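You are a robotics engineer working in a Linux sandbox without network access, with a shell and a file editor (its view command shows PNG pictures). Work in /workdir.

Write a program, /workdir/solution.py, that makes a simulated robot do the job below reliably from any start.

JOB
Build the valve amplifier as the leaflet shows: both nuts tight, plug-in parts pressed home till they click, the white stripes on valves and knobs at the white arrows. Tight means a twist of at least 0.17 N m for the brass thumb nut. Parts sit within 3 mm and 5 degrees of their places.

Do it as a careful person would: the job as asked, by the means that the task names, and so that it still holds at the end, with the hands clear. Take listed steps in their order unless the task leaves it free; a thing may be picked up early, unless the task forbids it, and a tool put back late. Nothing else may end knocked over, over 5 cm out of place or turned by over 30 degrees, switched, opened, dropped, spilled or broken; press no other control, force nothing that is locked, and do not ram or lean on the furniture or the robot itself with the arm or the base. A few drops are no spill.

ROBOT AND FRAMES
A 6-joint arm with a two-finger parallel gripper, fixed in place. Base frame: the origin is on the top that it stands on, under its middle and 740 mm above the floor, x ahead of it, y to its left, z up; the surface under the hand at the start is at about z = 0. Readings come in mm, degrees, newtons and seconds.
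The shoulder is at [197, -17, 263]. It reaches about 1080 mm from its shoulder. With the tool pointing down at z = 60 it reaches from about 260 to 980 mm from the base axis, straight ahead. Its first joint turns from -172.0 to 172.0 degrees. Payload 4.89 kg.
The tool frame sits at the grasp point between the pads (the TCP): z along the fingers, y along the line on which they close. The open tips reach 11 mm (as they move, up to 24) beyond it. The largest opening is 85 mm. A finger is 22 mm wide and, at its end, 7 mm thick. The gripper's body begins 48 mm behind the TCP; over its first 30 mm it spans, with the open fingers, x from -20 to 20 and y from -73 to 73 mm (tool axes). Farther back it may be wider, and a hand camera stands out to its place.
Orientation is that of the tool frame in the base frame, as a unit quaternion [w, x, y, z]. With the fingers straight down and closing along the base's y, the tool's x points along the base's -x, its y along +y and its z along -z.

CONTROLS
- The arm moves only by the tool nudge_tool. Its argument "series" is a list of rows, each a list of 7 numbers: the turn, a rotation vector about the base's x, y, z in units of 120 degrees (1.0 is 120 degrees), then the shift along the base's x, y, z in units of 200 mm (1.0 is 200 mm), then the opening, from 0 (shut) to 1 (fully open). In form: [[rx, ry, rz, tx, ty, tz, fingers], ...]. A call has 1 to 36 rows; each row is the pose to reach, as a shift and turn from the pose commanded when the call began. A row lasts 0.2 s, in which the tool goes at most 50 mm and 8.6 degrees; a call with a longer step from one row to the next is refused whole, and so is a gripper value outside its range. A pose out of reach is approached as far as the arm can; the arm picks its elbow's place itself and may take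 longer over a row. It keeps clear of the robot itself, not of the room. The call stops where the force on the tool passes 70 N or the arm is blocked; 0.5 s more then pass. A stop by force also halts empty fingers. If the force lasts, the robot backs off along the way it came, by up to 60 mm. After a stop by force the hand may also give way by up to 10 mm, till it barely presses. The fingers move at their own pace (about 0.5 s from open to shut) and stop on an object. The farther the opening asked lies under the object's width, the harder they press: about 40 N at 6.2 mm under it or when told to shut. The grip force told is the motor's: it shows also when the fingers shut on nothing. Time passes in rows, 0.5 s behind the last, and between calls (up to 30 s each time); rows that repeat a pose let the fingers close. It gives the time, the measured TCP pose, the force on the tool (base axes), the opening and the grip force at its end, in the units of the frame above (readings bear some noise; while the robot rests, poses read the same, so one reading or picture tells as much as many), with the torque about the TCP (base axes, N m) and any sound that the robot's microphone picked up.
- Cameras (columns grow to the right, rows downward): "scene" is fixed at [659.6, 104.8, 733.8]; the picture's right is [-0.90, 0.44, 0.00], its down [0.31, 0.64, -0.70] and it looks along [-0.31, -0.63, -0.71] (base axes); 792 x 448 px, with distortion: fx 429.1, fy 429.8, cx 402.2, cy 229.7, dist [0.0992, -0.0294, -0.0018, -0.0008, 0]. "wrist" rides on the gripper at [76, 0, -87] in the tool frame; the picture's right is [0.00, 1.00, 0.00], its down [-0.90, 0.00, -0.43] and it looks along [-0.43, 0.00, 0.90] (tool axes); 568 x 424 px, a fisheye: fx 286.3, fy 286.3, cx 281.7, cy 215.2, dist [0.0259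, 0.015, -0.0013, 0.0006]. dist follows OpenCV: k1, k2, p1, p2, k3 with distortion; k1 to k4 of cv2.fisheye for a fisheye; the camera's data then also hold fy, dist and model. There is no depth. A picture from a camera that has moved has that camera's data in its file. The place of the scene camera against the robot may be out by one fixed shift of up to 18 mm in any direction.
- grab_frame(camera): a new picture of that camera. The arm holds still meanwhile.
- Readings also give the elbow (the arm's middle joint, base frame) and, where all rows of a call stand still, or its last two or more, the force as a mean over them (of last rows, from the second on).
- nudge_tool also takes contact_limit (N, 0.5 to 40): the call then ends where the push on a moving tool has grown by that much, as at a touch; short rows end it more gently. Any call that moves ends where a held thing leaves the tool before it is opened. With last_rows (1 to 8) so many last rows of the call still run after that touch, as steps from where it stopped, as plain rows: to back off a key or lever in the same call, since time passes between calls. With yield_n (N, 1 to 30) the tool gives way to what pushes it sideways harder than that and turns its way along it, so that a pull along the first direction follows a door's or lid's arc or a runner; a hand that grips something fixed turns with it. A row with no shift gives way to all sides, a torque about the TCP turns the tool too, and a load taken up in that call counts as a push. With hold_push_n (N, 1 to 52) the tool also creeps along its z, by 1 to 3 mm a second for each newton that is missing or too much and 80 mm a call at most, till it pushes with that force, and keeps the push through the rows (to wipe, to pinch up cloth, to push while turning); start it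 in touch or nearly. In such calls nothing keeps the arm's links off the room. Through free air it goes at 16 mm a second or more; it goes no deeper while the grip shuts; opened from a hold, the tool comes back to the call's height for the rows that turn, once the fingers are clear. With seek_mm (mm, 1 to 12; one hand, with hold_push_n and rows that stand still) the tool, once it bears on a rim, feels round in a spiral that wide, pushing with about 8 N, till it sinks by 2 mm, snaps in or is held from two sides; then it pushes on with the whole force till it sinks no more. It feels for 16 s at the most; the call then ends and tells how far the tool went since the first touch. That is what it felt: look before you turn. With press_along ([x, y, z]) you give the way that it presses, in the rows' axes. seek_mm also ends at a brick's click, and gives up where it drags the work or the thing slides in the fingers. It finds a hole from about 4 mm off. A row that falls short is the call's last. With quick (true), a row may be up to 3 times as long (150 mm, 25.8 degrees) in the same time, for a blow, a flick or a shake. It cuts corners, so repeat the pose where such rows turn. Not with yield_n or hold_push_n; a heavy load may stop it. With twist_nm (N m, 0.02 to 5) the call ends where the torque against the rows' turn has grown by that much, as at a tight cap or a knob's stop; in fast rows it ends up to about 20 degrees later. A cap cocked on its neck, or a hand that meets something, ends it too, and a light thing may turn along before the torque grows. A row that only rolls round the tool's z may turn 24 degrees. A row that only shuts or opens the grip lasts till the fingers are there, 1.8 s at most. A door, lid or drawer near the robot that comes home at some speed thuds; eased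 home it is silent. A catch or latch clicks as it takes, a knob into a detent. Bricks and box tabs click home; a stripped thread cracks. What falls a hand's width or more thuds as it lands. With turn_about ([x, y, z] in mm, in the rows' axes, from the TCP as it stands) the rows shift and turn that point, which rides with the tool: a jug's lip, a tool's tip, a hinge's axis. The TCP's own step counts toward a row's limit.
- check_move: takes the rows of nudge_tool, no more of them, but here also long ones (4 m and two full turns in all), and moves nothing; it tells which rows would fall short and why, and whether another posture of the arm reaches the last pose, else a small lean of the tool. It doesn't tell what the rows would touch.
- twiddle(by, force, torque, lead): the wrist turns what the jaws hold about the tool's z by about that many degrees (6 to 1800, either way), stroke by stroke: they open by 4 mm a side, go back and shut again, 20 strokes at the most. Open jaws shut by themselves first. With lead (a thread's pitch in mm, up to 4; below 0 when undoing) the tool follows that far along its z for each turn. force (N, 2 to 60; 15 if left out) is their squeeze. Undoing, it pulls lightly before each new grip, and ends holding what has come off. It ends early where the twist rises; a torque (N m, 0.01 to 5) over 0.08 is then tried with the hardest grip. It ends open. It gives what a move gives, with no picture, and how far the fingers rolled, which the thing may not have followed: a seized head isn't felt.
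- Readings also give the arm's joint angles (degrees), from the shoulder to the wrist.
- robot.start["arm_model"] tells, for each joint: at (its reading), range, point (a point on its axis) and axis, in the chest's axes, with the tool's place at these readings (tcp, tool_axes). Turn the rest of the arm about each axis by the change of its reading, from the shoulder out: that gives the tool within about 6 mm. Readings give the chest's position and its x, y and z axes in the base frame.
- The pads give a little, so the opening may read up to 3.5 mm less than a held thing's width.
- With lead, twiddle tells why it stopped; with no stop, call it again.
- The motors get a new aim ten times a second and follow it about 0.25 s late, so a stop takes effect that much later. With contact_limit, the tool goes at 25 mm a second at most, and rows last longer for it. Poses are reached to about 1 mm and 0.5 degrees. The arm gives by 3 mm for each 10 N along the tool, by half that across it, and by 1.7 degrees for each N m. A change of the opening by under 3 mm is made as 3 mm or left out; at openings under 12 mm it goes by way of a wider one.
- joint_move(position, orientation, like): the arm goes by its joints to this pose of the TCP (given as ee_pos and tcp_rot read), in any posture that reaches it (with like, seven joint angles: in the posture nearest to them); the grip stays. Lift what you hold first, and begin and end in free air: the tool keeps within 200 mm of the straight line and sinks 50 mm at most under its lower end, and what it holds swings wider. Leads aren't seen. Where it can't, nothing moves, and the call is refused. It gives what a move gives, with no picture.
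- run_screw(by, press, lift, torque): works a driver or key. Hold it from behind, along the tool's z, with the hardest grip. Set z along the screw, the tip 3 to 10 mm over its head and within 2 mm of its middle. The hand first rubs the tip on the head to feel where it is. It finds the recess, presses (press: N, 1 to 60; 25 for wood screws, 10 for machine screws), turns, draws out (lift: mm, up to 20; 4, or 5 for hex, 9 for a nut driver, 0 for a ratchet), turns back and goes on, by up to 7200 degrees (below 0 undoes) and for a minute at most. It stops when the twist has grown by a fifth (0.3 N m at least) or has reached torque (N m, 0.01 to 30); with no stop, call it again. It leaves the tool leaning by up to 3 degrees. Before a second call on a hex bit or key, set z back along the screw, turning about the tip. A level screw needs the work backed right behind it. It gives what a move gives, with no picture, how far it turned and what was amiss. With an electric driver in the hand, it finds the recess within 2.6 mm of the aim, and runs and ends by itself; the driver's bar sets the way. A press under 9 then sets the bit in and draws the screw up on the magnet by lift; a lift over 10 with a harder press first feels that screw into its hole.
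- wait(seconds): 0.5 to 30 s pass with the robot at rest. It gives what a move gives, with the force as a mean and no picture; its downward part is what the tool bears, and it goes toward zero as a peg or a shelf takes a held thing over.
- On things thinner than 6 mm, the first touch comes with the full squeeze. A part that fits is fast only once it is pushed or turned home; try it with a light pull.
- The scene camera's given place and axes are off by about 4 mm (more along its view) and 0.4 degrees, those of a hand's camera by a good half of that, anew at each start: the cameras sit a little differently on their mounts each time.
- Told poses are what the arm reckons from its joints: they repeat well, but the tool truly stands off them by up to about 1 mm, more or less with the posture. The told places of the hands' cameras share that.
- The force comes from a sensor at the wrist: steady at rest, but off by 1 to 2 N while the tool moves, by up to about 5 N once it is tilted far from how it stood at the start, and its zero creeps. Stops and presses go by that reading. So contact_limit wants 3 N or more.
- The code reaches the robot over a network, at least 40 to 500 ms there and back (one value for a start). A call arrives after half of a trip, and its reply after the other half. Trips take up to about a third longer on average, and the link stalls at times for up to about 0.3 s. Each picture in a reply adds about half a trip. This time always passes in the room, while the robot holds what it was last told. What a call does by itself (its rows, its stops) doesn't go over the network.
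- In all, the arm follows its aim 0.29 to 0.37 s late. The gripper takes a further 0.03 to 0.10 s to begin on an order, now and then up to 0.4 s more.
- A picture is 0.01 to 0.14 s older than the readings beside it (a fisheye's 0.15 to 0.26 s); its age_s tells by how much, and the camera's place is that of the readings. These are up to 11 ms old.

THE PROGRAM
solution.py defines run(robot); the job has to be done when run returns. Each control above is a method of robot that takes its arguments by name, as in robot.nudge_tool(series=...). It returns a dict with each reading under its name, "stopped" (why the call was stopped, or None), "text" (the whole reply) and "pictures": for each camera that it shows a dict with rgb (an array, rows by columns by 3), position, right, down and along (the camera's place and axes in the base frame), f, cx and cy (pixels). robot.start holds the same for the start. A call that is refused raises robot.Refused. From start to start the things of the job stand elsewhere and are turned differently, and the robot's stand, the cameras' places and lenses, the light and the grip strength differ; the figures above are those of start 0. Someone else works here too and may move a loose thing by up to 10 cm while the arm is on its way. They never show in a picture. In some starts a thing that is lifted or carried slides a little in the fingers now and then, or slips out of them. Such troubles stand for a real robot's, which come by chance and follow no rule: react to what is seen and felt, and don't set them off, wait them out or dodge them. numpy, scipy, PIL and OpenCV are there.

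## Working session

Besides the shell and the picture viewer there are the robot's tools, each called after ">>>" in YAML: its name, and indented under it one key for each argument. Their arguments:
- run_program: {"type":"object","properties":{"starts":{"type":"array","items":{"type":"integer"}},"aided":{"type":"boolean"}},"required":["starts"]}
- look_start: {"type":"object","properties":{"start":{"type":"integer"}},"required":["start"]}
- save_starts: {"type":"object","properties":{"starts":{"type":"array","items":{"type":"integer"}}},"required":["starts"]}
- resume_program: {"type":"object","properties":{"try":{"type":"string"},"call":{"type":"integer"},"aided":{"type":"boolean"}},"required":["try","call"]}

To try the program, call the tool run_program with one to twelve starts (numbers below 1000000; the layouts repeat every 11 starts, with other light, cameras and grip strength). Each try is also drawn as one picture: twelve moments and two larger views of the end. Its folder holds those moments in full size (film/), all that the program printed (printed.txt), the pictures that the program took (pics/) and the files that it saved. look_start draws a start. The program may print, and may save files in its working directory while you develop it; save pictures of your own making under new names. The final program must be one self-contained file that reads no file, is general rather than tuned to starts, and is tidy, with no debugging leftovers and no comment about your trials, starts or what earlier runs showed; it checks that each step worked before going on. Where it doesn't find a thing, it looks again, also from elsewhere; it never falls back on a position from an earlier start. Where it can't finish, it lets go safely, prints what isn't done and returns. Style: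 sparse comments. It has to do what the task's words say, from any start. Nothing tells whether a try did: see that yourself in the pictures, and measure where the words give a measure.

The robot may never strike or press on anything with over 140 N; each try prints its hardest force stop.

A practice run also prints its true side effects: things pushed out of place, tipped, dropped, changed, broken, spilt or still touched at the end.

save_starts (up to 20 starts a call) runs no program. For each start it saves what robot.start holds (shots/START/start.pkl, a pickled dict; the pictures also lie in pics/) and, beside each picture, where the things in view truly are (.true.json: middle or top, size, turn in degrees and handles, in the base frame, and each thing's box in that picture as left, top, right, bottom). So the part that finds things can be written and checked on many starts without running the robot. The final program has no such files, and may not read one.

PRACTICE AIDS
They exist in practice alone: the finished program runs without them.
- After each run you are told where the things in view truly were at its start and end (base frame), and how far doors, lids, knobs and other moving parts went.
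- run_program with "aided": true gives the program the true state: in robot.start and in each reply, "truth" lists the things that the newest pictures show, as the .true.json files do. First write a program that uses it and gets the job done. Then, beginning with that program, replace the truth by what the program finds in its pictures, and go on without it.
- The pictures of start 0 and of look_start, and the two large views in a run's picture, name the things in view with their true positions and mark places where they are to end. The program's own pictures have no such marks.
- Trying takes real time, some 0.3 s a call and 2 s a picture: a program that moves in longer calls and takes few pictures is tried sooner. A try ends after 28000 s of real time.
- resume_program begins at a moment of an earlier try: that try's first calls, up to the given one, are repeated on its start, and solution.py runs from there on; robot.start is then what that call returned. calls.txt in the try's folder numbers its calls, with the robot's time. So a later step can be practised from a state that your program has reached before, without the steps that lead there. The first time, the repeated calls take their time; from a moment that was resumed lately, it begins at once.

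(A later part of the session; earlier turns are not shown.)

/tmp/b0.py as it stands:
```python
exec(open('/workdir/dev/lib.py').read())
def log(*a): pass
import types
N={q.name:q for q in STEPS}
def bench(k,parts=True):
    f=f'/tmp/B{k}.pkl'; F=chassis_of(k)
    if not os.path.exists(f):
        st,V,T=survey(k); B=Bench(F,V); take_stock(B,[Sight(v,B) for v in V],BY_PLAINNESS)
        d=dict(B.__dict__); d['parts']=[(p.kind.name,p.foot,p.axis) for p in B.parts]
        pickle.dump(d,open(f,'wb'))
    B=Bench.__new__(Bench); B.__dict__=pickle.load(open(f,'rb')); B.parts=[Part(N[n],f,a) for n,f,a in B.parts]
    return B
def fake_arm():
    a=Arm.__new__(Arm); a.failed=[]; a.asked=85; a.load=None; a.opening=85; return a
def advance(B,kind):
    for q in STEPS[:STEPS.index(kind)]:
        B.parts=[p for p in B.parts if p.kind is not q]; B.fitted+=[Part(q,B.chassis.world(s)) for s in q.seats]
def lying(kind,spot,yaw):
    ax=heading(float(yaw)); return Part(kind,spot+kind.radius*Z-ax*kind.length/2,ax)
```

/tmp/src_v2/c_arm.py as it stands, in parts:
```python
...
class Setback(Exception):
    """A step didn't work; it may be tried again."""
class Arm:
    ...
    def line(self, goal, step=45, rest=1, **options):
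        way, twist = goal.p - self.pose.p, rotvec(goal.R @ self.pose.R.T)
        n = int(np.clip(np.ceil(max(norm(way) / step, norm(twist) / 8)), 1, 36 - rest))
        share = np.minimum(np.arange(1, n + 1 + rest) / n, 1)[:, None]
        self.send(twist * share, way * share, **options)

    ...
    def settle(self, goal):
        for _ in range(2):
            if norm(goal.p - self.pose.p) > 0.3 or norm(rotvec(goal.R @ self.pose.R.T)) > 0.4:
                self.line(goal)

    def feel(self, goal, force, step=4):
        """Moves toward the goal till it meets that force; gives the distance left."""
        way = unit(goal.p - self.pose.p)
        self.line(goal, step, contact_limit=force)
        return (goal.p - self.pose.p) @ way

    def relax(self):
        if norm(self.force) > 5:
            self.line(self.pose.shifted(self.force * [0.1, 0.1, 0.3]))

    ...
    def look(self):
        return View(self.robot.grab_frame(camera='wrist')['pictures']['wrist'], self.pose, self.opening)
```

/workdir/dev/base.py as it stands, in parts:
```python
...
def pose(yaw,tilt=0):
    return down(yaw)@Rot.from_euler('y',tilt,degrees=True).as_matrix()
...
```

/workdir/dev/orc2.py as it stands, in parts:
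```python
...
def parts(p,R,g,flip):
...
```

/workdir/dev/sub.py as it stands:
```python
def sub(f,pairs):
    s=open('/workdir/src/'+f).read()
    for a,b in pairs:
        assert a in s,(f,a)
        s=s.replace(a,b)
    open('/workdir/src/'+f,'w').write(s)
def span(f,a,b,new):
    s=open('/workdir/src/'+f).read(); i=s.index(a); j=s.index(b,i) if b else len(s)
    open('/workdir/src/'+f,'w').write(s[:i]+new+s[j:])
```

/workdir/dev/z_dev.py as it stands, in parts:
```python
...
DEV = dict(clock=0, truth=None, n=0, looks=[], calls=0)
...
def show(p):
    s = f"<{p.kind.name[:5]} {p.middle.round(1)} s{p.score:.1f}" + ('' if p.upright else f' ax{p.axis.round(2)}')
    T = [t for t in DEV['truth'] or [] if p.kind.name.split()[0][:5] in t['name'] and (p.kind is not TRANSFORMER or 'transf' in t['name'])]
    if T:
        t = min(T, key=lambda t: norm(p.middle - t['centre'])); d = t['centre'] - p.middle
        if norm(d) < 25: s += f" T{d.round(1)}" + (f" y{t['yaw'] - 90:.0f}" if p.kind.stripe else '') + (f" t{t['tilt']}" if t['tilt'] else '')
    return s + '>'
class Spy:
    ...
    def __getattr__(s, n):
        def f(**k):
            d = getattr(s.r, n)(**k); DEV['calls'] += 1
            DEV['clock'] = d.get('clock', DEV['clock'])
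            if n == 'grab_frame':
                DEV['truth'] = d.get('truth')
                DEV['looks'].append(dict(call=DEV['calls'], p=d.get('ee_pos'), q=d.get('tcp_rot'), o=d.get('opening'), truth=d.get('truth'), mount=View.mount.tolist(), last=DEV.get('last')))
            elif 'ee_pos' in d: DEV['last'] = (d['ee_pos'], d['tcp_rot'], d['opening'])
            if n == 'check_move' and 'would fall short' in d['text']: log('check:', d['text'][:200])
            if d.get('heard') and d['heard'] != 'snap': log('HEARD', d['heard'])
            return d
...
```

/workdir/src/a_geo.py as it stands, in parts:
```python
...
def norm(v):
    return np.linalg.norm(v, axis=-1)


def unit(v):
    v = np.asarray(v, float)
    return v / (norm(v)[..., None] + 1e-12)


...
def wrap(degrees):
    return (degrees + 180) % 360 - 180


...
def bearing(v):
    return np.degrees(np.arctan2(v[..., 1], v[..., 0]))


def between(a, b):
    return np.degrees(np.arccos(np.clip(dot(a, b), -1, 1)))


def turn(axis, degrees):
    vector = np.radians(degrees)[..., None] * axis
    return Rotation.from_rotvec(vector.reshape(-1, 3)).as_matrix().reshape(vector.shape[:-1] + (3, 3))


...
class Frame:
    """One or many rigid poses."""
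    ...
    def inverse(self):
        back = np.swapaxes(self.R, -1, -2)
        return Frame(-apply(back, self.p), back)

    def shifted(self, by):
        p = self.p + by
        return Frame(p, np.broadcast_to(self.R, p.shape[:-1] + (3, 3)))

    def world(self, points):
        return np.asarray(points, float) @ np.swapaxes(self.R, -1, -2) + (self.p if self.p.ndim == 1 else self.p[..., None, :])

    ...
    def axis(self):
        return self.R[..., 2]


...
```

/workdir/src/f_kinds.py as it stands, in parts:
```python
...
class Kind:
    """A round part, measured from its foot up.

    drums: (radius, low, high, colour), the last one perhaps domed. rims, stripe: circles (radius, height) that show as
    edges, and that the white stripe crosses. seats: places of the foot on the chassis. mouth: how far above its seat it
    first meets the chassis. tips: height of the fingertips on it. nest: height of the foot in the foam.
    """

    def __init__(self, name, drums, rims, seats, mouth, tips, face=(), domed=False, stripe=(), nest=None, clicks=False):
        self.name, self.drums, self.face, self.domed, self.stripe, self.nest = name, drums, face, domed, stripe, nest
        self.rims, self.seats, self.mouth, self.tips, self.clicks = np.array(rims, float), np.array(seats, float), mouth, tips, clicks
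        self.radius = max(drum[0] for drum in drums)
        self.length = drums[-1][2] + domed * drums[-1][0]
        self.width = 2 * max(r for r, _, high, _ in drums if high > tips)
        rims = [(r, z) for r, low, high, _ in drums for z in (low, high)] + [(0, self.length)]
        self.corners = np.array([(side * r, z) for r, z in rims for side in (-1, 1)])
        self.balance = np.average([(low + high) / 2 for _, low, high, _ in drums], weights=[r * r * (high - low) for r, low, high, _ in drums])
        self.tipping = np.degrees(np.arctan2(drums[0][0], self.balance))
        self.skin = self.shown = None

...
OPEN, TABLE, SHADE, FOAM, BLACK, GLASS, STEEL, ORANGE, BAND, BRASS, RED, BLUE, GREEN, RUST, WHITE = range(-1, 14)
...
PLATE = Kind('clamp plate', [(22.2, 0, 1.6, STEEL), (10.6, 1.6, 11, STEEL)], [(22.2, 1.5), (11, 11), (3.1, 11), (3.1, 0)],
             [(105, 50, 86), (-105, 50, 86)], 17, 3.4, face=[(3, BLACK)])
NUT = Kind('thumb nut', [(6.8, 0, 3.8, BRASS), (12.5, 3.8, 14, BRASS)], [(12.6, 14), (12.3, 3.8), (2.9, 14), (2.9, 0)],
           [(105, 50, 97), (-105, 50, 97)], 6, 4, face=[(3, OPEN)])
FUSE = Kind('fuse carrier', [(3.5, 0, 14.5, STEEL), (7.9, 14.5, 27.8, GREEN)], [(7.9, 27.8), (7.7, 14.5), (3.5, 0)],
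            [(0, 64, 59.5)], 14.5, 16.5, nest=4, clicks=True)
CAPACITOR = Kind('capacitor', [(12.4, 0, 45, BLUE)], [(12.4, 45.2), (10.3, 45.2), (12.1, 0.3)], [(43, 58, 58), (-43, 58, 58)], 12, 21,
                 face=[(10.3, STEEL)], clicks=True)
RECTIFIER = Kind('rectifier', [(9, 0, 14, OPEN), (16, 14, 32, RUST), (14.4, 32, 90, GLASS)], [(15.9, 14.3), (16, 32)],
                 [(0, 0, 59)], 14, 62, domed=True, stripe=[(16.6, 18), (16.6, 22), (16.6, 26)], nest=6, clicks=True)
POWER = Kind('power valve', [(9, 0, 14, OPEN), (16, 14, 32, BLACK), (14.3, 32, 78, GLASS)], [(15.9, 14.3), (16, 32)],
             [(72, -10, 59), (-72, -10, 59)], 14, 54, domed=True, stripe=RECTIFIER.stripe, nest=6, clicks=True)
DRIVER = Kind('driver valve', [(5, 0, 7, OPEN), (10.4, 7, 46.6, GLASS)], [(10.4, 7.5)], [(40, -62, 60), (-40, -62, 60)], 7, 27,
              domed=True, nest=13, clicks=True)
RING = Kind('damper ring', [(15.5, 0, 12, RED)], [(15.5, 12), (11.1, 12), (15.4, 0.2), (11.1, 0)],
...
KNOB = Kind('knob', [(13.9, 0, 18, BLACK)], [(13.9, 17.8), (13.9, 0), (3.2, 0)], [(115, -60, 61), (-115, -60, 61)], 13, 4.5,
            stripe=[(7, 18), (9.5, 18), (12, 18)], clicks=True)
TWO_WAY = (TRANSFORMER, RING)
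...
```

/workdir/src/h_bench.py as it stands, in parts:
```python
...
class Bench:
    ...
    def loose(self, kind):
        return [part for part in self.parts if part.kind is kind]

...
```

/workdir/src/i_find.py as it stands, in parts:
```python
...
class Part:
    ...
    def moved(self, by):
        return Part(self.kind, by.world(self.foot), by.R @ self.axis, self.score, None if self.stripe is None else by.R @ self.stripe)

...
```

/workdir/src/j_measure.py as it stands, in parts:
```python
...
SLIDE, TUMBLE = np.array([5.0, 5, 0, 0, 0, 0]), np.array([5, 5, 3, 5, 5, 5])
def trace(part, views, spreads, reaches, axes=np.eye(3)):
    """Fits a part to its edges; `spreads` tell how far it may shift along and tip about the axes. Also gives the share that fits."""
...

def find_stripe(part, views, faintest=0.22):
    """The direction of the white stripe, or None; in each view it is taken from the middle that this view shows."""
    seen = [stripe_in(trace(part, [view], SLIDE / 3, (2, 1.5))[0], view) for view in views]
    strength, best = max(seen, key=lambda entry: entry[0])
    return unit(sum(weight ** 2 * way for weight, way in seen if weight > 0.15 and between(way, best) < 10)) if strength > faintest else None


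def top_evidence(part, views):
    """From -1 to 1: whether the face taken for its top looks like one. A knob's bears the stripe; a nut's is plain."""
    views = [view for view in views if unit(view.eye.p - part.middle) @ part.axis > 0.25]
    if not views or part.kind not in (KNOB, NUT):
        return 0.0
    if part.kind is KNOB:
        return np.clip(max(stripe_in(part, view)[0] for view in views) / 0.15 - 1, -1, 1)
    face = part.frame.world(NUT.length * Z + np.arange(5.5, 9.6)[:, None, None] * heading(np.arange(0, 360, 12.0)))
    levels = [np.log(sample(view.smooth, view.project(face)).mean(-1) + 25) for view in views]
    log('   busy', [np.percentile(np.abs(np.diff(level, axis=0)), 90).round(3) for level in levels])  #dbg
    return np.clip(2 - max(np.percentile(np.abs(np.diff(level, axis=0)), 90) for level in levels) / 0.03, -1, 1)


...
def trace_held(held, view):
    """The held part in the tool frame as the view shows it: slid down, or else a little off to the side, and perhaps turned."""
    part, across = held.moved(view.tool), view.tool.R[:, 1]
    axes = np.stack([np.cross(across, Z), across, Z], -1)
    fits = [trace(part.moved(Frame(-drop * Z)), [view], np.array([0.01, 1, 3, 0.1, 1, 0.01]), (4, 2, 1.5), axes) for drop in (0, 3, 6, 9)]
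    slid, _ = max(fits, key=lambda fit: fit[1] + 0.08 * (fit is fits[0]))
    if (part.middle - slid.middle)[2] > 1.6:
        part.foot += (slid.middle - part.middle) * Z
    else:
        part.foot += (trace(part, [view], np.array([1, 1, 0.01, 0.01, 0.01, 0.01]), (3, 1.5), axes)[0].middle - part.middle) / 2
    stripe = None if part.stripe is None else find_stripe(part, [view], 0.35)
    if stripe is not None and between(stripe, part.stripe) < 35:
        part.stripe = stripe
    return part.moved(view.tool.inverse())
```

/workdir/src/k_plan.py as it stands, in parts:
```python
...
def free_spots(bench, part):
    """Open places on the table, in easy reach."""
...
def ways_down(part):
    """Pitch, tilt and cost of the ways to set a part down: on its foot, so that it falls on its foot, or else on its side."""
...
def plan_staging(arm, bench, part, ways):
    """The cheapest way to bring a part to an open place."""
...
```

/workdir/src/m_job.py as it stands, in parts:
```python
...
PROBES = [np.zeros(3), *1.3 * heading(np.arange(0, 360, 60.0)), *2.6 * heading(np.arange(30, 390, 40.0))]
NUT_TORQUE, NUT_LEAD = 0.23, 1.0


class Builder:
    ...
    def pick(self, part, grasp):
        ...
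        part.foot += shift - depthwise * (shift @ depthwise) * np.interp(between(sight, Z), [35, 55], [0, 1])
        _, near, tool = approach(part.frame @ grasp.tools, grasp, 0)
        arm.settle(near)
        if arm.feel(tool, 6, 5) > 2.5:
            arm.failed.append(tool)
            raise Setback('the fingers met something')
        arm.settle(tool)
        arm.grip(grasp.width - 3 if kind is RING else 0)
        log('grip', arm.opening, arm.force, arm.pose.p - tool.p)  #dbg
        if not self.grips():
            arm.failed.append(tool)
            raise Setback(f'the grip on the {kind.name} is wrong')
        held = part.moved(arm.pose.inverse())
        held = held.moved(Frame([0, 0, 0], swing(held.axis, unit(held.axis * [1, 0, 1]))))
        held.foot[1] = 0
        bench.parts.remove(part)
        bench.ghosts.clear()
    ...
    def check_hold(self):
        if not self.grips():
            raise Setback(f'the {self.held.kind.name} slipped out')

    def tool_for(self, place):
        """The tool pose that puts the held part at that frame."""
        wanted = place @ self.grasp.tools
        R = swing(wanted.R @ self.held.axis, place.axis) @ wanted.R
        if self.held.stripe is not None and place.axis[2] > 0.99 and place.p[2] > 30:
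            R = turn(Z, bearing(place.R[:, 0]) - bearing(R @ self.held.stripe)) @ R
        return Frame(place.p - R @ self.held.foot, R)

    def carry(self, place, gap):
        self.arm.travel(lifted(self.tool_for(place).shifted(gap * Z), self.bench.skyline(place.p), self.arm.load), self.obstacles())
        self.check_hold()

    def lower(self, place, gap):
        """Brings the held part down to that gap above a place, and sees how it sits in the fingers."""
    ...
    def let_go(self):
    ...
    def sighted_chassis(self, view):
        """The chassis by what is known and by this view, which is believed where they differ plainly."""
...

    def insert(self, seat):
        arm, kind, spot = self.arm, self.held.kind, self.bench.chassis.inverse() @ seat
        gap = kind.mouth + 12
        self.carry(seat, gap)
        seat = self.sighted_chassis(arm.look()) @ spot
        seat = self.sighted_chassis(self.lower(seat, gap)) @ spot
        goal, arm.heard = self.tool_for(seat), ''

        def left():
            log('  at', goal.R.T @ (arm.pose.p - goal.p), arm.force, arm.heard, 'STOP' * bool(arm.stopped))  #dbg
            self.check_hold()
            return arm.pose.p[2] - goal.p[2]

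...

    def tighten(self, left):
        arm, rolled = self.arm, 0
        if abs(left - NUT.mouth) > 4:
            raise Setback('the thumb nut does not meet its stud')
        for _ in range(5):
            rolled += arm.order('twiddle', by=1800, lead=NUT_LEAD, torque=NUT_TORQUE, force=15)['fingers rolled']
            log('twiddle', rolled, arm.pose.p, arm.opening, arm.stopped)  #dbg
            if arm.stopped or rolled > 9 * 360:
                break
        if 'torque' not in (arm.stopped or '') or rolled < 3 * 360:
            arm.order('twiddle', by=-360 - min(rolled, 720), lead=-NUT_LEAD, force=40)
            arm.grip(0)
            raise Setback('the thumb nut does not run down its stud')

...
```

```bash
cd /workdir && cat > /tmp/e.py <<'EOF'
exec(open('/workdir/dev/sub.py').read())
sub('j_measure.py',[
('''def find_stripe(part, views, faintest=0.22):''','''def find_stripe(part, views, faintest=0.22, play=SLIDE / 3):'''),
('''trace(part, [view], SLIDE / 3, (2, 1.5))[0], view) for view in views]''','''trace(part, [view], play, (3, 2, 1.5))[0], view) for view in views]'''),
('''def top_evidence(''','''def held_stripe(part, view):
    """The stripe of a part in the hand, by what is known and by this view, which is believed where they differ plainly."""
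    seen = find_stripe(part, [view], 0.35, SLIDE / (10 if part.kind.domed else 3))
    log('   stripe seen', None if seen is None else wrap(bearing(seen) - bearing(part.stripe)))  #dbg
    if seen is None or between(seen, part.stripe) > 35:
        return part.stripe
    return seen if between(seen, part.stripe) > 3.5 * part.kind.domed else unit(2 * part.stripe + seen)


def top_evidence('''),
('''    stripe = None if part.stripe is None else find_stripe(part, [view], 0.35)
    if stripe is not None and between(stripe, part.stripe) < 35:
        part.stripe = stripe
''','''    if part.stripe is not None:
        part.stripe = held_stripe(part, view)
''')])
span('m_job.py','    def insert(self, seat):','    def tighten(self, left):','''    def left(self, seat):
        """How far the held part still is above its seat."""
        log('  at', self.arm.pose.p - self.tool_for(seat).p, self.arm.force, self.arm.heard, 'STOP' * bool(self.arm.stopped))  #dbg
        self.check_hold()
        return (self.arm.pose.p - self.tool_for(seat).p)[2]

    def clicked(self):
        return self.arm.heard.rfind('snap') > self.arm.heard.rfind('pop')

    def insert(self, seat):
        arm, kind, spot = self.arm, self.held.kind, self.bench.chassis.inverse() @ seat
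        gap = kind.mouth + 12
        self.carry(seat, gap)
        seat = self.sighted_chassis(arm.look()) @ spot
        seat = self.sighted_chassis(self.lower(seat, gap)) @ spot
        arm.heard = ''
        self.enter(seat)
        (self.tighten if kind is NUT else self.press_in_line if kind.stripe else self.press)(seat)
        log('IN', kind.name, self.left(seat), arm.heard)  #dbg
        self.bench.fitted.append(Part(kind, self.bench.chassis.world(spot.p)))
        self.let_go()

    def enter(self, seat):
        """Feels the held part into its hole or onto its post."""
        arm, kind, goal = self.arm, self.held.kind, self.tool_for(seat)
        for probe in PROBES:
            above = goal.shifted(probe + (kind.mouth + 4) * Z)
            arm.line(above, 6)
            arm.settle(above)
            arm.feel(goal.shifted(probe - 2 * Z), 4, 3)
            if kind is NUT:
                return
            if self.left(seat) > 1.5:
                arm.feel(goal.shifted(probe - 4 * Z), 10, 2)
            if self.left(seat) < 0.62 * kind.mouth:
                return
            self.chassis_in_doubt = True
            arm.relax()
            arm.line(arm.pose.shifted(3 * Z), rest=0)
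        raise Setback(f'the {kind.name} does not go in')

    def press(self, seat):
        """Presses no harder than it takes, since the pads would slide."""
        arm, kind = self.arm, self.held.kind
        for force in [push for push in PUSHES if push > kind.clicks] if kind.clicks else [18]:
            if self.clicked() if kind.clicks else self.left(seat) < 2:
                break
            arm.relax()
            arm.feel(arm.pose.shifted(-(self.left(seat) + 2 + 0.5 * force) * Z), force, 1.5)
            log('  pressed', force, arm.heard)  #dbg
        if not (self.clicked() if kind.clicks else self.left(seat) < 3.5):
            raise Setback(f'the {kind.name} does not go home')

    def press_in_line(self, seat):
        """Turns the stripe to the arrow and presses. A valve that has clicked turns only once it is drawn up again."""
        arm, kind = self.arm, self.held.kind
        for _ in range(5):
            arm.relax()
            view = arm.look()
            part = self.held.moved(view.tool)
            part.foot[2] = max(part.foot[2], seat.p[2])
            part.stripe = held_stripe(part, view)
            self.held, error = part.moved(view.tool.inverse()), wrap(bearing(seat.R[:, 0]) - bearing(part.stripe))
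            log('  error', error, show(part), self.clicked())  #dbg
            if self.clicked() and abs(error) < (3.4 if kind.domed else 2.5):
                return
            if self.clicked() and kind.domed:
                arm.line(arm.pose.shifted(12 * Z), 2)
            if abs(error) > 1:
                arm.line(Frame(part.foot, turn(Z, error)) @ Frame(-part.foot) @ arm.pose, rest=2)
            self.press(seat)
        print(f'The stripe on a {kind.name} may be off its arrow.')

''')
sub('m_job.py',[('''    def tighten(self, left):
        arm, rolled = self.arm, 0
        if abs(left - NUT.mouth) > 4:''','''    def tighten(self, seat):
        arm, rolled = self.arm, 0
        if abs(self.left(seat) - NUT.mouth) > 4:'''),
('''NUT_TORQUE, NUT_LEAD = 0.23, 1.0
''','''PUSHES = (15, 20, 26, 32, 40)
NUT_TORQUE, NUT_LEAD = 0.23, 1.0
'''),
('''log('grip', arm.opening, arm.force, arm.pose.p - tool.p)''','''log('grip', arm.opening, arm.force, arm.pose.p - tool.p, DEV['gf'])''')])
sub('f_kinds.py',[('nest=None, clicks=False):','nest=None, clicks=0):'),
('nest=4, clicks=True)','nest=4, clicks=12)'),('face=[(10.3, STEEL)], clicks=True)','face=[(10.3, STEEL)], clicks=16)'),
('(16.6, 26)], nest=6, clicks=True)','(16.6, 26)], nest=6, clicks=22)'),('RECTIFIER.stripe, nest=6, clicks=True)','RECTIFIER.stripe, nest=6, clicks=22)'),
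('nest=13, clicks=True)','nest=13, clicks=19)'),('(12, 18)], clicks=True)','(12, 18)], clicks=18)'),
('''nest: height of the foot in the foam.
''','''nest: height of the foot in the foam. clicks: the push
    at which it clicks home, if it does.
''')])
EOF
python3 /tmp/e.py && sed -i "s/            DEV\['clock'\] = d.get('clock', DEV\['clock'\])/            DEV['clock'] = d.get('clock', DEV['clock']); DEV['gf'] = d.get('gripper_force')/" dev/z_dev.py && ./mk.sh && cat > /tmp/b3.py <<'EOF'
exec(open('/tmp/b0.py').read())
# follow a fallen part through staging plans till it is upright
arm=fake_arm()
for k in map(int,sys.argv[1:]):
    B0=bench(k)
    for p0 in B0.parts:
        if p0.upright: continue
        B=bench(k); advance(B,p0.kind); p=min(B.parts,key=lambda q:norm(q.middle-p0.middle)); out=[]
        for i in range(4):
            t=time.time(); c,g,pl=plan_staging(arm,B,p,ways_down(p))
            if g is None: out.append('NONE'); break
            out.append(f'c{c:.0f} pitch{g.pitch:.0f} tilt{g.tilt:.0f} ({time.time()-t:.0f}s)')
            if g.tilt<90: break
            B.parts.remove(p); p=Part(p.kind,pl.p,pl.axis); B.parts.append(p)
        print(k,p0.kind.name,p0.axis.round(2),*out,flush=True)
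EOF
(python3 /tmp/b3.py 0 1 2 3 4 > /tmp/o1.txt 2>&1 & python3 /tmp/b3.py 5 6 7 8 9 10 > /tmp/o2.txt 2>&1; wait); cat /tmp/o1.txt /tmp/o2.txt
```

```text
1933 solution.py
2 rectifier [-1.   -0.03 -0.04] c4 pitch52 tilt0 (2s)
2 driver valve [ 0.02  1.   -0.02] c5 pitch-42 tilt0 (1s)
2 fuse carrier [0.75 0.27 0.6 ] NONE
3 rectifier [-0.97  0.23 -0.02] c21 pitch124 tilt90 (2s) c4 pitch52 tilt0 (2s)
3 power valve [ 0.09 -0.99  0.09] c7 pitch-52 tilt0 (1s)
4 rectifier [-0.67  0.74 -0.03] c21 pitch132 tilt90 (1s) c4 pitch-52 tilt0 (2s)
5 rectifier [-0.92 -0.4   0.  ] c22 pitch124 tilt90 (3s) c4 pitch52 tilt0 (4s)
6 rectifier [ 0.94 -0.35 -0.  ] c4 pitch-42 tilt0 (2s)
6 driver valve [ 1.    0.05 -0.05] c4 pitch-52 tilt0 (1s)
7 rectifier [ 0.81 -0.59 -0.01] c5 pitch-52 tilt0 (2s)
8 rectifier [ 0.14  0.99 -0.03] c11 pitch-42 tilt0 (1s)
8 power valve [-1.   -0.03 -0.03] c24 pitch102 tilt90 (1s) c4 pitch52 tilt0 (2s)
9 rectifier [ 1.    0.02 -0.03] c4 pitch-42 tilt0 (1s)
9 driver valve [ 1.   -0.04 -0.02] c4 pitch-42 tilt0 (1s)
10 power valve [-0.1  -0.66  0.74] c3 pitch-22 tilt0 (3s)
```

```bash
cd /workdir && grep "fuse\|plan\|SETB" runs/017_start13/log.txt | grep -v stock | cut -c1-230 | sed -n 7,40p
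```

```text
365s #186 plan True 2.45 [180.    0.    0.    3.4   0.    0. ] 13 [650.03 258.49  86.  ] [ -6.35  60.26  61.16 121.42  90.    -6.35] [ 11.65  33.89  97.72 131.61  90.     0.67]
409s #214 plan True 0.22 [195.   0.   0.   4.   0.   0.] 13 [440.55 273.19  97.  ] [ 13.16  63.46  54.34 117.81  90.    -1.84] [ 19.05  14.43 127.27 141.69  90.    -6.93]
598s #242 plan True 0.08 [210.   0.   0.   4.   0.   0.] 13 [650.03 258.49  97.  ] [ 27.66  57.96  65.91 123.87  90.    -2.34] [ 11.65  32.87  97.33 130.19  90.     0.67]
783s #270 study <fuse  [ 38.5 245.   13.9] s5.6 ax[ 0.  0. -1.]> [5.2, 5.3]
783s #270 plan False 19.28 [  15.   -110.     -3.     15.     90.     18.99] 13 [785.05  89.78   7.9 ] [ 11.53  41.27 148.87 122.27  65.18   9.69] [  2.36  52.    83.06 139.61 109.5   76.58]
783s #271 plan False 19.35 [ 30.   148.    -2.    20.    90.    18.78] 13 [792.25  89.78   7.9 ] [ 92.05  23.46 148.11 153.23 116.69 126.43] [ 10.95  71.16  48.14  84.29 139.69 -47.43]
790s #275 near <fuse  [ 39.5 244.   13.9] s5.6 ax[ 0.  0. -1.]> [ 1.05 -1.02  0.  ] 4.12 0.55
813s #287 hold <fuse  [789.   76.6  25.4] s5.6 ax[-0.25 -0.97 -0.  ]> change [ 0.03 -0.38 -0.  ]
831s #295 study <fuse  [789.8  77.6   8.4] s4.2 ax[-0.27 -0.96 -0.01]> [4.3, 3.6]
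835s #297 study <fuse  [789.8  77.6   8.3] s3.9 ax[-0.27 -0.96 -0.  ]> [4.4, 3.7, 2.8]
835s #297 plan False 14.26 [180. 110.   1.  27.  90.  14.] 13 [802.55  76.35   7.9 ] [  1.38  54.48  73.59 122.06 108.97 -72.05] [-4.11 58.76 60.6  99.4  91.41 -3.87]
847s #302 near <fuse  [789.4  76.8   8.3] s3.9 ax[-0.27 -0.96 -0.  ]> [-0.39 -0.84  0.  ] 3.32 0.57
864s #311 hold <fuse  [789.   76.8  25.6] s3.9 ax[-1.  0. -0.]> change [-0.28  0.2   0.  ]
880s #319 study <fuse  [789.   77.3   8. ] s3.6 ax[-1.    0.01 -0.01]> [3.8, 3.0]
890s #322 study <fuse  [789.   77.3   8.2] s3.8 ax[-1.    0.01 -0.03]> [3.7, 3.2, 3.6]
890s #322 plan False 14.00 [180.   110.     2.    25.    90.    13.98] 13 [802.55  76.35   7.9 ] [ -4.12  58.    62.37 102.17  91.11  -3.36] [-4.1  59.11 60.04 99.2  91.4  -3.86]
898s #326 near <fuse  [788.5  76.8   8.2] s3.8 ax[-1.    0.01 -0.03]> [-0.49 -0.51  0.  ] 2.87 0.60
915s #336 hold <fuse  [788.6  75.9  26.1] s3.8 ax[-1.  0. -0.]> change [-0.14  0.1  -0.  ]
931s #344 study <fuse  [788.9  76.8   8.3] s3.8 ax[-1.    0.   -0.03]> [3.7, 3.4]
941s #347 study <fuse  [789.   76.8   8.2] s3.9 ax[-1.    0.   -0.04]> [3.7, 3.4, 3.7]
941s #347 plan False 13.95 [180.   110.     2.    25.    90.    13.93] 13 [802.55  76.35   7.9 ] [ -4.13  57.72  62.99 102.99  91.24  -3.87] [-4.1  59.11 60.04 99.2  91.4  -3.86]
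949s #351 near <fuse  [788.4  76.6   8.2] s3.9 ax[-1.    0.   -0.04]> [-0.59 -0.15  0.  ] 3.17 0.50
967s #362 hold <fuse  [788.6  76.1  26. ] s3.9 ax[-1.  0. -0.]> change [-0.04  0.06 -0.  ]
983s #370 study <fuse  [789.   76.5   8.7] s3.7 ax[-1.    0.02 -0.03]> [3.8, 3.2]
994s #373 study <fuse  [788.9  76.5   8.8] s3.9 ax[-1.    0.02 -0.05]> [3.8, 3.3, 3.7]
994s #373 plan False 13.88 [180.   110.     2.    24.    90.    13.86] 13 [802.55  76.35   7.9 ] [ -4.23  57.43  63.52 103.78  90.97  -3.15] [-4.1  59.25 59.76 99.05 91.4  -3.85]
1001s #377 near <fuse  [788.2  76.1   8.8] s3.9 ax[-1.    0.02 -0.05]> [-0.74 -0.38  0.  ] 3.11 0.41
1019s #388 hold <fuse  [789.   75.3  25.7] s3.9 ax[-1. -0. -0.]> change [-0.02 -0.02 -0.  ]
1035s #396 study <fuse  [788.8  77.1   8.2] s3.6 ax[-1.    0.02 -0.03]> [3.6, 3.2]
1045s #399 study <fuse  [788.9  77.    8.2] s3.7 ax[-1.    0.01 -0.03]> [3.7, 3.2, 3.5]
1045s #399 plan False 13.99 [180.   110.     2.    25.    90.    13.97] 13 [802.55  76.35   7.9 ] [ -4.15  57.91  62.56 102.39  91.09  -3.35] [-4.1  59.11 60.04 99.2  91.4  -3.86]
1053s #403 near <fuse  [788.2  76.9   8.2] s3.7 ax[-1.    0.01 -0.03]> [-0.74 -0.1   0.  ] 3.29 0.50
1068s #412 hold <fuse  [789.1  76.4  25.8] s3.7 ax[-1.  0. -0.]> change [ 0.07  0.12 -0.  ]
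1085s #420 study <fuse  [789.4  77.    8.1] s3.6 ax[-1.    0.01  0.01]> [3.8, 2.9]
```

```bash
cd /workdir && cat > /tmp/b4.py <<'EOF'
exec(open('/tmp/b0.py').read())
arm=fake_arm()
def chain(B,p):
    out=[]; B.parts.append(p)
    for i in range(4):
        t=time.time(); c,g,pl=plan_staging(arm,B,p,ways_down(p))
        if g is None: out.append('NONE'); break
        out.append(f'c{c:.0f} p{g.pitch:.0f} t{g.tilt:.0f}')
        if g.tilt<90: break
        B.parts.remove(p); p=Part(p.kind,pl.p,pl.axis); B.parts.append(p)
    return ' > '.join(out)
for k in map(int,sys.argv[1:]):
    if k==2:
        B=bench(2); advance(B,FUSE); B.parts=[p for p in B.parts if p.kind is not FUSE]
        print('L2 fuse',chain(B,Part(FUSE,[38.5,245,27.8],-Z)),flush=True)
    for kind in (PLATE,NUT,FUSE,CAPACITOR,KNOB):
        B=bench(k); advance(B,kind); q=B.loose(kind)[0]; B.parts.remove(q)
        spot=q.middle*[1,1,0] if kind is not FUSE else free_spots(B,None)[3]
        print(k,kind.name,'upside down',chain(B,Part(kind,spot+kind.length*Z,-Z)),flush=True)
EOF
(python3 /tmp/b4.py 2 1 > /tmp/o1.txt 2>&1 & python3 /tmp/b4.py 5 7 > /tmp/o2.txt 2>&1; wait); cat /tmp/o1.txt /tmp/o2.txt
```

```text
L2 fuse c29 p-110 t90 > c5 p42 t0
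2 clamp plate upside down c15 p-116 t70
2 thumb nut upside down c32 p-116 t90 > c7 p-32 t0
2 fuse carrier upside down c29 p-110 t90 > c5 p42 t0
2 capacitor upside down c24 p132 t90 > c4 p52 t0
2 knob upside down c22 p132 t90 > c5 p-52 t0
1 clamp plate upside down c16 p-116 t70
1 thumb nut upside down c30 p-124 t90 > c7 p-42 t0
1 fuse carrier upside down c28 p148 t90 > c6 p-42 t0
1 capacitor upside down c22 p132 t90 > c5 p52 t0
1 knob upside down c23 p132 t90 > c5 p52 t0
5 clamp plate upside down NONE
5 thumb nut upside down c28 p-116 t90 > c6 p-52 t0
5 fuse carrier upside down NONE
5 capacitor upside down c21 p132 t90 > c4 p-42 t0
5 knob upside down c21 p132 t90 > c4 p52 t0
7 clamp plate upside down c15 p-116 t70
7 thumb nut upside down c27 p-116 t90 > c7 p-52 t0
7 fuse carrier upside down c27 p148 t90 > c5 p-42 t0
7 capacitor upside down c22 p132 t90 > c4 p-42 t0
7 knob upside down c22 p132 t90 > c4 p-52 t0
```

>>> run_program:
  starts: [24,19,18,16]
  aided: true

```text
start 24: the program ran to its end; ended at 2944 s after 629 calls; force stops 0; side effects: none; picture: runs/019_start24/film.png
truly, at the start (base frame, mm): amplifier chassis middle [548.0, 317.0, 52.0], turned 176.0 degrees; ring transformer middle [938.0, 165.0, 14.0], turned 171.0 degrees; clamp plate middle [453.0, 478.0, 6.0], turned -9.0 degrees; ring transformer middle [572.0, 149.0, 14.0], turned -79.0 degrees; clamp plate middle [1051.0, 278.0, 6.0], turned -148.0 degrees; red damper ring middle [441.0, 125.0, 6.0], turned 144.0 degrees; red damper ring middle [359.0, 517.0, 6.0], turned -161.0 degrees; brass thumb nut middle [693.0, 483.0, 7.0], turned 163.0 degrees; brass thumb nut middle [834.0, 318.0, 7.0], turned 155.0 degrees; power valve middle [334.0, 268.0, 52.0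], turned 178.0 degrees; driver valve middle [337.0, 395.0, 10.0], turned 179.0 degrees; blue capacitor middle [891.0, 332.0, 23.0], turned 84.0 degrees; black knob middle [137.0, 360.0, 9.0], turned -81.0 degrees; power valve middle [347.0, 116.0, 46.0], turned 78.0 degrees; driver valve middle [266.0, 338.0, 42.0], turned 178.0 degrees; blue capacitor middle [684.0, 163.0, 23.0], turned 113.0 degrees
truly, at the end (base frame, mm): amplifier chassis middle [548.0, 317.0, 52.0], turned 176.0 degrees; ring transformer middle [649.0, 257.0, 72.0], turned 168.0 degrees; clamp plate middle [440.0, 273.0, 91.0], turned -17.0 degrees; ring transformer middle [440.0, 273.0, 72.0], turned -83.0 degrees; clamp plate middle [649.0, 259.0, 92.0], turned 147.0 degrees; red damper ring middle [441.0, 125.0, 6.0], turned 144.0 degrees; red damper ring middle [359.0, 517.0, 6.0], turned -161.0 degrees; brass thumb nut middle [831.0, 195.0, 7.0], turned 134.0 degrees; brass thumb nut middle [440.0, 272.0, 104.0], turned -6.0 degrees; power valve middle [334.0, 268.0, 52.0], turned 178.0 degrees; driver valve middle [337.0, 395.0, 10.0], turned 179.0 degrees; blue capacitor middle [891.0, 332.0, 23.0], turned 84.0 degrees; black knob middle [137.0, 360.0, 9.0], turned -81.0 degrees; power valve middle [347.0, 116.0, 46.0], turned 78.0 degrees; driver valve middle [266.0, 338.0, 42.0], turned 178.0 degrees; blue capacitor middle [684.0, 163.0, 23.0], turned 113.0 degrees
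Stopped: the thumb nut could not be fitted. Not fitted: thumb nut, thumb nut, fuse carrier, capacitor, capacitor, rectifier, power valve, power valve, driver valve, driver valve, damper ring, damper ring, knob, knob.

start 19: the program ran to its end; ended at 1869 s after 577 calls; force stops 0; side effects: none; picture: runs/019_start19/film.png
truly, at the start (base frame, mm): amplifier chassis middle [412.0, -522.0, 52.0], turned 176.0 degrees; ring transformer middle [175.0, -726.0, 14.0], turned -34.0 degrees; clamp plate middle [156.0, -535.0, 6.0], turned 180.0 degrees; ring transformer middle [511.0, -752.0, 14.0], turned -177.0 degrees; clamp plate middle [307.0, -734.0, 6.0], turned 142.0 degrees; red damper ring middle [503.0, -258.0, 6.0], turned 79.0 degrees; red damper ring middle [373.0, -353.0, 6.0], turned -49.0 degrees; brass thumb nut middle [343.0, -667.0, 7.0], turned 52.0 degrees; brass thumb nut middle [423.0, -719.0, 7.0], turned 176.0 degrees; power valve middle [72.0, -258.0, 15.0], turned 95.0 degrees; driver valve middle [341.0, -378.0, 29.0], turned -152.0 degrees; blue capacitor middle [199.0, -972.0, 23.0], turned -159.0 degrees; black knob middle [411.0, -246.0, 9.0], turned 114.0 degrees; power valve middle [182.0, -203.0, 52.0], turned 85.0 degrees; driver valve middle [250.0, -209.0, 42.0], turned 85.0 degrees; blue capacitor middle [312.0, -864.0, 23.0], turned 158.0 degrees
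truly, at the end (base frame, mm): amplifier chassis middle [412.0, -522.0, 52.0], turned 176.0 degrees; ring transformer middle [513.0, -581.0, 72.0], turned 7.0 degrees; clamp plate middle [513.0, -581.0, 92.0], turned -154.0 degrees; ring transformer middle [304.0, -565.0, 72.0], turned -167.0 degrees; clamp plate middle [304.0, -565.0, 92.0], turned 146.0 degrees; red damper ring middle [503.0, -258.0, 6.0], turned 79.0 degrees; red damper ring middle [373.0, -353.0, 6.0], turned -49.0 degrees; brass thumb nut middle [233.0, -722.0, 7.0], turned 45.0 degrees; brass thumb nut middle [304.0, -565.0, 104.0], turned -67.0 degrees; power valve middle [72.0, -258.0, 15.0], turned 95.0 degrees; driver valve middle [341.0, -378.0, 29.0], turned -152.0 degrees; blue capacitor middle [199.0, -972.0, 23.0], turned -159.0 degrees; black knob middle [411.0, -246.0, 9.0], turned 114.0 degrees; power valve middle [182.0, -203.0, 52.0], turned 85.0 degrees; driver valve middle [250.0, -209.0, 42.0], turned 85.0 degrees; blue capacitor middle [312.0, -864.0, 23.0], turned 158.0 degrees
Stopped: the thumb nut could not be fitted. Not fitted: thumb nut, thumb nut, fuse carrier, capacitor, capacitor, rectifier, power valve, power valve, driver valve, driver valve, damper ring, damper ring, knob, knob.

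start 18: the program ran to its end; ended at 2776 s after 594 calls; force stops 0; side effects: none; picture: runs/019_start18/film.png
truly, at the start (base frame, mm): amplifier chassis middle [627.0, 142.0, 52.0], turned 124.0 degrees; ring transformer middle [331.0, 151.0, 14.0], turned -92.0 degrees; clamp plate middle [341.0, -25.0, 6.0], turned -138.0 degrees; ring transformer middle [470.0, -106.0, 14.0], turned -99.0 degrees; clamp plate middle [381.0, -197.0, 6.0], turned -131.0 degrees; red damper ring middle [492.0, 331.0, 6.0], turned -169.0 degrees; red damper ring middle [979.0, 216.0, 6.0], turned 19.0 degrees; brass thumb nut middle [472.0, -10.0, 7.0], turned -21.0 degrees; brass thumb nut middle [380.0, 40.0, 7.0], turned -83.0 degrees; power valve middle [637.0, 374.0, 52.0], turned 45.0 degrees; driver valve middle [685.0, 326.0, 42.0], turned 45.0 degrees; blue capacitor middle [384.0, -89.0, 23.0], turned 48.0 degrees; black knob middle [871.0, 280.0, 9.0], turned 45.0 degrees; power valve middle [687.0, 423.0, 52.0], turned 45.0 degrees; driver valve middle [736.0, 319.0, 29.0], turned 35.0 degrees; blue capacitor middle [478.0, 52.0, 23.0], turned -143.0 degrees
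truly, at the end (base frame, mm): amplifier chassis middle [626.0, 142.0, 52.0], turned 124.0 degrees; ring transformer middle [523.0, 200.0, 72.0], turned -118.0 degrees; clamp plate middle [523.0, 200.0, 92.0], turned -103.0 degrees; ring transformer middle [643.0, 27.0, 72.0], turned -64.0 degrees; clamp plate middle [642.0, 27.0, 92.0], turned -99.0 degrees; red damper ring middle [492.0, 331.0, 6.0], turned -169.0 degrees; red damper ring middle [979.0, 216.0, 6.0], turned 19.0 degrees; brass thumb nut middle [524.0, 200.0, 104.0], turned -158.0 degrees; brass thumb nut middle [524.0, -98.0, 7.0], turned -165.0 degrees; power valve middle [637.0, 374.0, 52.0], turned 45.0 degrees; driver valve middle [685.0, 326.0, 42.0], turned 45.0 degrees; blue capacitor middle [384.0, -89.0, 23.0], turned 48.0 degrees; black knob middle [871.0, 280.0, 9.0], turned 45.0 degrees; power valve middle [687.0, 423.0, 52.0], turned 45.0 degrees; driver valve middle [736.0, 319.0, 29.0], turned 35.0 degrees; blue capacitor middle [546.0, 2.0, 23.0], turned -143.0 degrees
Stopped: the thumb nut could not be fitted. Not fitted: thumb nut, thumb nut, fuse carrier, capacitor, capacitor, rectifier, power valve, power valve, driver valve, driver valve, damper ring, damper ring, knob, knob.

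start 16: the program ran to its end; ended at 3506 s after 585 calls; force stops 0; side effects: none; picture: runs/019_start16/film.png
truly, at the start (base frame, mm): amplifier chassis middle [300.0, -553.0, 52.0], turned 86.0 degrees; ring transformer middle [117.0, -908.0, 14.0], turned -146.0 degrees; clamp plate middle [305.0, -787.0, 6.0], turned 7.0 degrees; ring transformer middle [227.0, -980.0, 14.0], turned -13.0 degrees; clamp plate middle [223.0, -884.0, 6.0], turned -64.0 degrees; red damper ring middle [378.0, -793.0, 6.0], turned -53.0 degrees; red damper ring middle [128.0, -291.0, 6.0], turned -8.0 degrees; brass thumb nut middle [446.0, -796.0, 7.0], turned -96.0 degrees; brass thumb nut middle [304.0, -963.0, 7.0], turned -164.0 degrees; power valve middle [237.0, -335.0, 52.0], turned 90.0 degrees; driver valve middle [305.0, -335.0, 42.0], turned 90.0 degrees; blue capacitor middle [469.0, -617.0, 23.0], turned 139.0 degrees; black knob middle [475.0, -354.0, 9.0], turned 42.0 degrees; power valve middle [237.0, -265.0, 52.0], turned 90.0 degrees; driver valve middle [358.0, -295.0, 29.0], turned 21.0 degrees; blue capacitor middle [215.0, -818.0, 23.0], turned -106.0 degrees
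truly, at the end (base frame, mm): amplifier chassis middle [300.0, -552.0, 52.0], turned 86.0 degrees; ring transformer middle [255.0, -444.0, 72.0], turned -135.0 degrees; clamp plate middle [255.0, -444.0, 92.0], turned 5.0 degrees; ring transformer middle [240.0, -654.0, 72.0], turned -18.0 degrees; clamp plate middle [240.0, -654.0, 92.0], turned -53.0 degrees; red damper ring middle [378.0, -793.0, 6.0], turned -53.0 degrees; red damper ring middle [128.0, -291.0, 6.0], turned -8.0 degrees; brass thumb nut middle [255.0, -444.0, 104.0], turned 96.0 degrees; brass thumb nut middle [498.0, -73.0, 7.0], turned 61.0 degrees; power valve middle [237.0, -335.0, 52.0], turned 90.0 degrees; driver valve middle [305.0, -335.0, 42.0], turned 90.0 degrees; blue capacitor middle [469.0, -617.0, 23.0], turned 139.0 degrees; black knob middle [475.0, -354.0, 9.0], turned 42.0 degrees; power valve middle [237.0, -265.0, 52.0], turned 90.0 degrees; driver valve middle [358.0, -295.0, 29.0], turned 21.0 degrees; blue capacitor middle [215.0, -818.0, 23.0], turned -106.0 degrees
Stopped: the thumb nut could not be fitted. Not fitted: thumb nut, thumb nut, fuse carrier, capacitor, capacitor, rectifier, power valve, power valve, driver valve, driver valve, damper ring, damper ring, knob, knob.
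```

```bash
cd /workdir; for r in 24 19 18 16; do echo == $r; grep "twiddle\|SETB\| IN \|HEARD" runs/019_start$r/log.txt | cut -c1-230 | sed -n 4,24p; done
```

```text
== 24
291s #178 IN clamp plate -0.40 
390s #207 twiddle 1060.00 [440.3 271.9 126.8] 35.10 None
450s #208 twiddle 1960.00 [440.4 271.9 123.9] 35.10 None
470s #209 twiddle 1960.00 [440.5 272.  123.6] 35.10 the twist at the wrist rose to the torque asked for
470s #209 SETBACK the thumb nut slipped out | the twist at the wrist rose to the torque asked for [440.5 272.  123.6]
582s #244 twiddle 1060.00 [440.3 270.4 134.9] 34.80 None
642s #245 twiddle 1960.00 [440.4 270.8 135.1] 34.80 None
701s #246 twiddle 2860.00 [439.9 270.8 135.4] 34.80 None
770s #247 twiddle 3940.00 [441.  271.8 134.7] 35.10 None
782s #249 SETBACK the thumb nut does not run down its stud | None [441.1 271.2 139.9]
896s #284 twiddle 1060.00 [440.1 272.7 134.9] 34.80 None
956s #285 twiddle 1960.00 [440.  271.2 135.1] 34.80 None
1025s #286 twiddle 3040.00 [439.8 272.5 134.9] 34.80 None
1094s #287 twiddle 4120.00 [440.6 273.4 135. ] 34.80 None
1105s #289 SETBACK the thumb nut does not run down its stud | None [440.2 273.3 139.8]
1219s #324 twiddle 1060.00 [440.9 271.7 134.7] 34.80 None
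1278s #325 twiddle 1960.00 [440.2 272.1 134.9] 34.80 None
1337s #326 twiddle 2860.00 [440.7 271.5 135.5] 34.80 None
1407s #327 twiddle 3940.00 [442.4 272.1 135.1] 34.80 None
1419s #329 SETBACK the thumb nut does not run down its stud | None [442.1 271.6 140.5]
1472s #363 SETBACK the thumb nut does not meet its stud | stopped in row 3: the force on the tool changed by as much as was asked; the commanded pose now lies on the row's line, as far along as the tool got [442.2 272.8 134.8]
== 19
261s #148 IN clamp plate 0.00 
361s #177 twiddle 1050.00 [ 303.8 -565.7  127. ] 37.60 None
420s #178 twiddle 1950.00 [ 303.6 -565.7  124.6] 37.30 None
443s #179 twiddle 2032.00 [ 303.6 -565.2  124.5] 35.30 the twist at the wrist rose to the torque asked for
443s #179 SETBACK the thumb nut slipped out | the twist at the wrist rose to the torque asked for [ 303.6 -565.2  124.5]
490s #212 SETBACK the thumb nut does not meet its stud | stopped in row 3: the force on the tool changed by as much as was asked; the commanded pose now lies on the row's line, as far along as the tool got [ 303.7 -565.4  134.7]
541s #245 SETBACK the thumb nut does not meet its stud | stopped in row 3: the force on the tool changed by as much as was asked; the commanded pose now lies on the row's line, as far along as the tool got [ 303.8 -565.8  134.8]
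592s #278 SETBACK the thumb nut does not meet its stud | stopped in row 3: the force on the tool changed by as much as was asked; the commanded pose now lies on the row's line, as far along as the tool got [ 303.5 -566.6  134.7]
643s #311 SETBACK the thumb nut does not meet its stud | stopped in row 3: the force on the tool changed by as much as was asked; the commanded pose now lies on the row's line, as far along as the tool got [ 303.7 -565.1  134.7]
754s #345 twiddle 1050.00 [ 303.5 -564.9  135.3] 34.60 None
824s #346 twiddle 2130.00 [ 304.1 -564.3  135.1] 34.60 None
891s #347 twiddle 3210.00 [ 303.6 -565.6  135.1] 34.60 None
960s #348 twiddle 4290.00 [ 302.2 -566.4  134.6] 34.60 None
972s #350 SETBACK the thumb nut does not run down its stud | None [ 301.2 -566.9  140.4]
1027s #383 SETBACK the thumb nut does not meet its stud | stopped in row 3: the force on the tool changed by as much as was asked; the commanded pose now lies on the row's line, as far along as the tool got [ 303.9 -564.6  134.8]
1078s #416 SETBACK the thumb nut does not meet its stud | stopped in row 3: the force on the tool changed by as much as was asked; the commanded pose now lies on the row's line, as far along as the tool got [ 303.9 -566.4  134.7]
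1129s #449 SETBACK the thumb nut does not meet its stud | stopped in row 3: the force on the tool changed by as much as was asked; the commanded pose now lies on the row's line, as far along as the tool got [ 303.8 -565.5  135. ]
1181s #482 SETBACK the thumb nut does not meet its stud | stopped in row 3: the force on the tool changed by as much as was asked; the commanded pose now lies on the row's line, as far along as the tool got [ 303.5 -565.8  134.8]
1305s #523 twiddle 1050.00 [ 302.  -564.7  134.9] 34.60 None
1375s #524 twiddle 2130.00 [ 302.4 -565.7  136.1] 35.30 None
1435s #525 twiddle 3030.00 [ 303.8 -565.4  136. ] 35.30 None
== 18
346s #174 IN clamp plate -0.00 
456s #204 twiddle 1050.00 [524.  200.  126.8] 35.20 None
516s #205 twiddle 1950.00 [524.  199.8 124. ] 35.20 None
536s #206 twiddle 1951.00 [523.6 199.7 124. ] 35.20 the twist at the wrist rose to the torque asked for
536s #206 SETBACK the thumb nut slipped out | the twist at the wrist rose to the torque asked for [523.6 199.7 124. ]
634s #256 SETBACK the thumb nut slipped out | stopped in row 6: the held thing left the tool; the commanded pose is now the measured one [524.7 -97.1 157.9]
856s #339 twiddle 1050.00 [524.9 201.1 135. ] 35.20 None
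916s #340 twiddle 1950.00 [525.  201.8 134.7] 34.80 None
986s #341 twiddle 3030.00 [525.  202.  134.7] 35.20 None
1045s #342 twiddle 3930.00 [525.5 202.  134.6] 34.80 None
1057s #344 SETBACK the thumb nut does not run down its stud | None [524.9 202.5 139.5]
1198s #386 twiddle 1050.00 [525.1 199.8 134.3] 34.80 None
1258s #387 twiddle 1950.00 [524.4 198.9 134.8] 35.20 None
1317s #388 twiddle 2850.00 [524.4 199.  135. ] 34.80 None
1376s #389 twiddle 3750.00 [523.4 198.  135.2] 35.20 None
1389s #391 SETBACK the thumb nut does not run down its stud | None [522.  197.5 140.1]
1513s #425 twiddle 1050.00 [521.6 197.9 134.8] 34.80 None
1573s #426 twiddle 1950.00 [522.4 197.8 134.9] 34.80 None
1633s #427 twiddle 2850.00 [524.2 196.1 134.7] 34.80 None
1702s #428 twiddle 3930.00 [521.9 197.  137. ] 35.20 None
1715s #430 SETBACK the thumb nut does not run down its stud | None [521.8 196.8 142. ]
== 16
286s #145 IN clamp plate 0.00 
391s #171 twiddle 1050.00 [ 254.9 -443.9  127.6] 37.90 None
454s #172 twiddle 1950.00 [ 255.3 -444.   124.7] 37.70 None
477s #173 twiddle 1993.00 [ 255.2 -443.8  124.3] 37.20 the twist at the wrist rose to the torque asked for
477s #173 SETBACK the thumb nut slipped out | the twist at the wrist rose to the torque asked for [ 255.2 -443.8  124.3]
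649s #231 twiddle 1050.00 [ 256.6 -444.   134.6] 36.00 None
709s #232 twiddle 1950.00 [ 257.6 -443.3  134.6] 34.90 None
770s #233 twiddle 2850.00 [ 255.9 -443.5  134.5] 35.10 None
839s #234 twiddle 3930.00 [ 255.  -445.5  134.8] 34.90 None
852s #236 SETBACK the thumb nut does not run down its stud | None [ 255.  -445.2  140.1]
911s #267 SETBACK the thumb nut does not meet its stud | stopped in row 2: the force on the tool changed by as much as was asked; the commanded pose now lies on the row's line, as far along as the tool got [ 255.8 -444.   137.9]
1035s #300 twiddle 1050.00 [ 255.3 -444.2  134.5] 35.10 None
1094s #301 twiddle 1950.00 [ 255.  -443.9  134.4] 34.90 None
1163s #302 twiddle 3030.00 [ 255.4 -444.9  134.2] 35.10 None
1224s #303 twiddle 3940.00 [ 255.5 -445.7  134.5] 34.90 None
1236s #305 SETBACK the thumb nut does not run down its stud | None [ 255.5 -445.1  139.8]
1361s #339 twiddle 1050.00 [ 255.1 -444.6  134.5] 34.90 None
1421s #340 twiddle 1950.00 [ 255.  -444.1  134.4] 34.90 None
1481s #341 twiddle 2850.00 [ 254.1 -443.3  134.6] 34.90 None
1542s #342 twiddle 3750.00 [ 254.5 -443.7  134.6] 34.90 None
1554s #344 SETBACK the thumb nut does not run down its stud | None [ 254.2 -443.9  139.4]
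```

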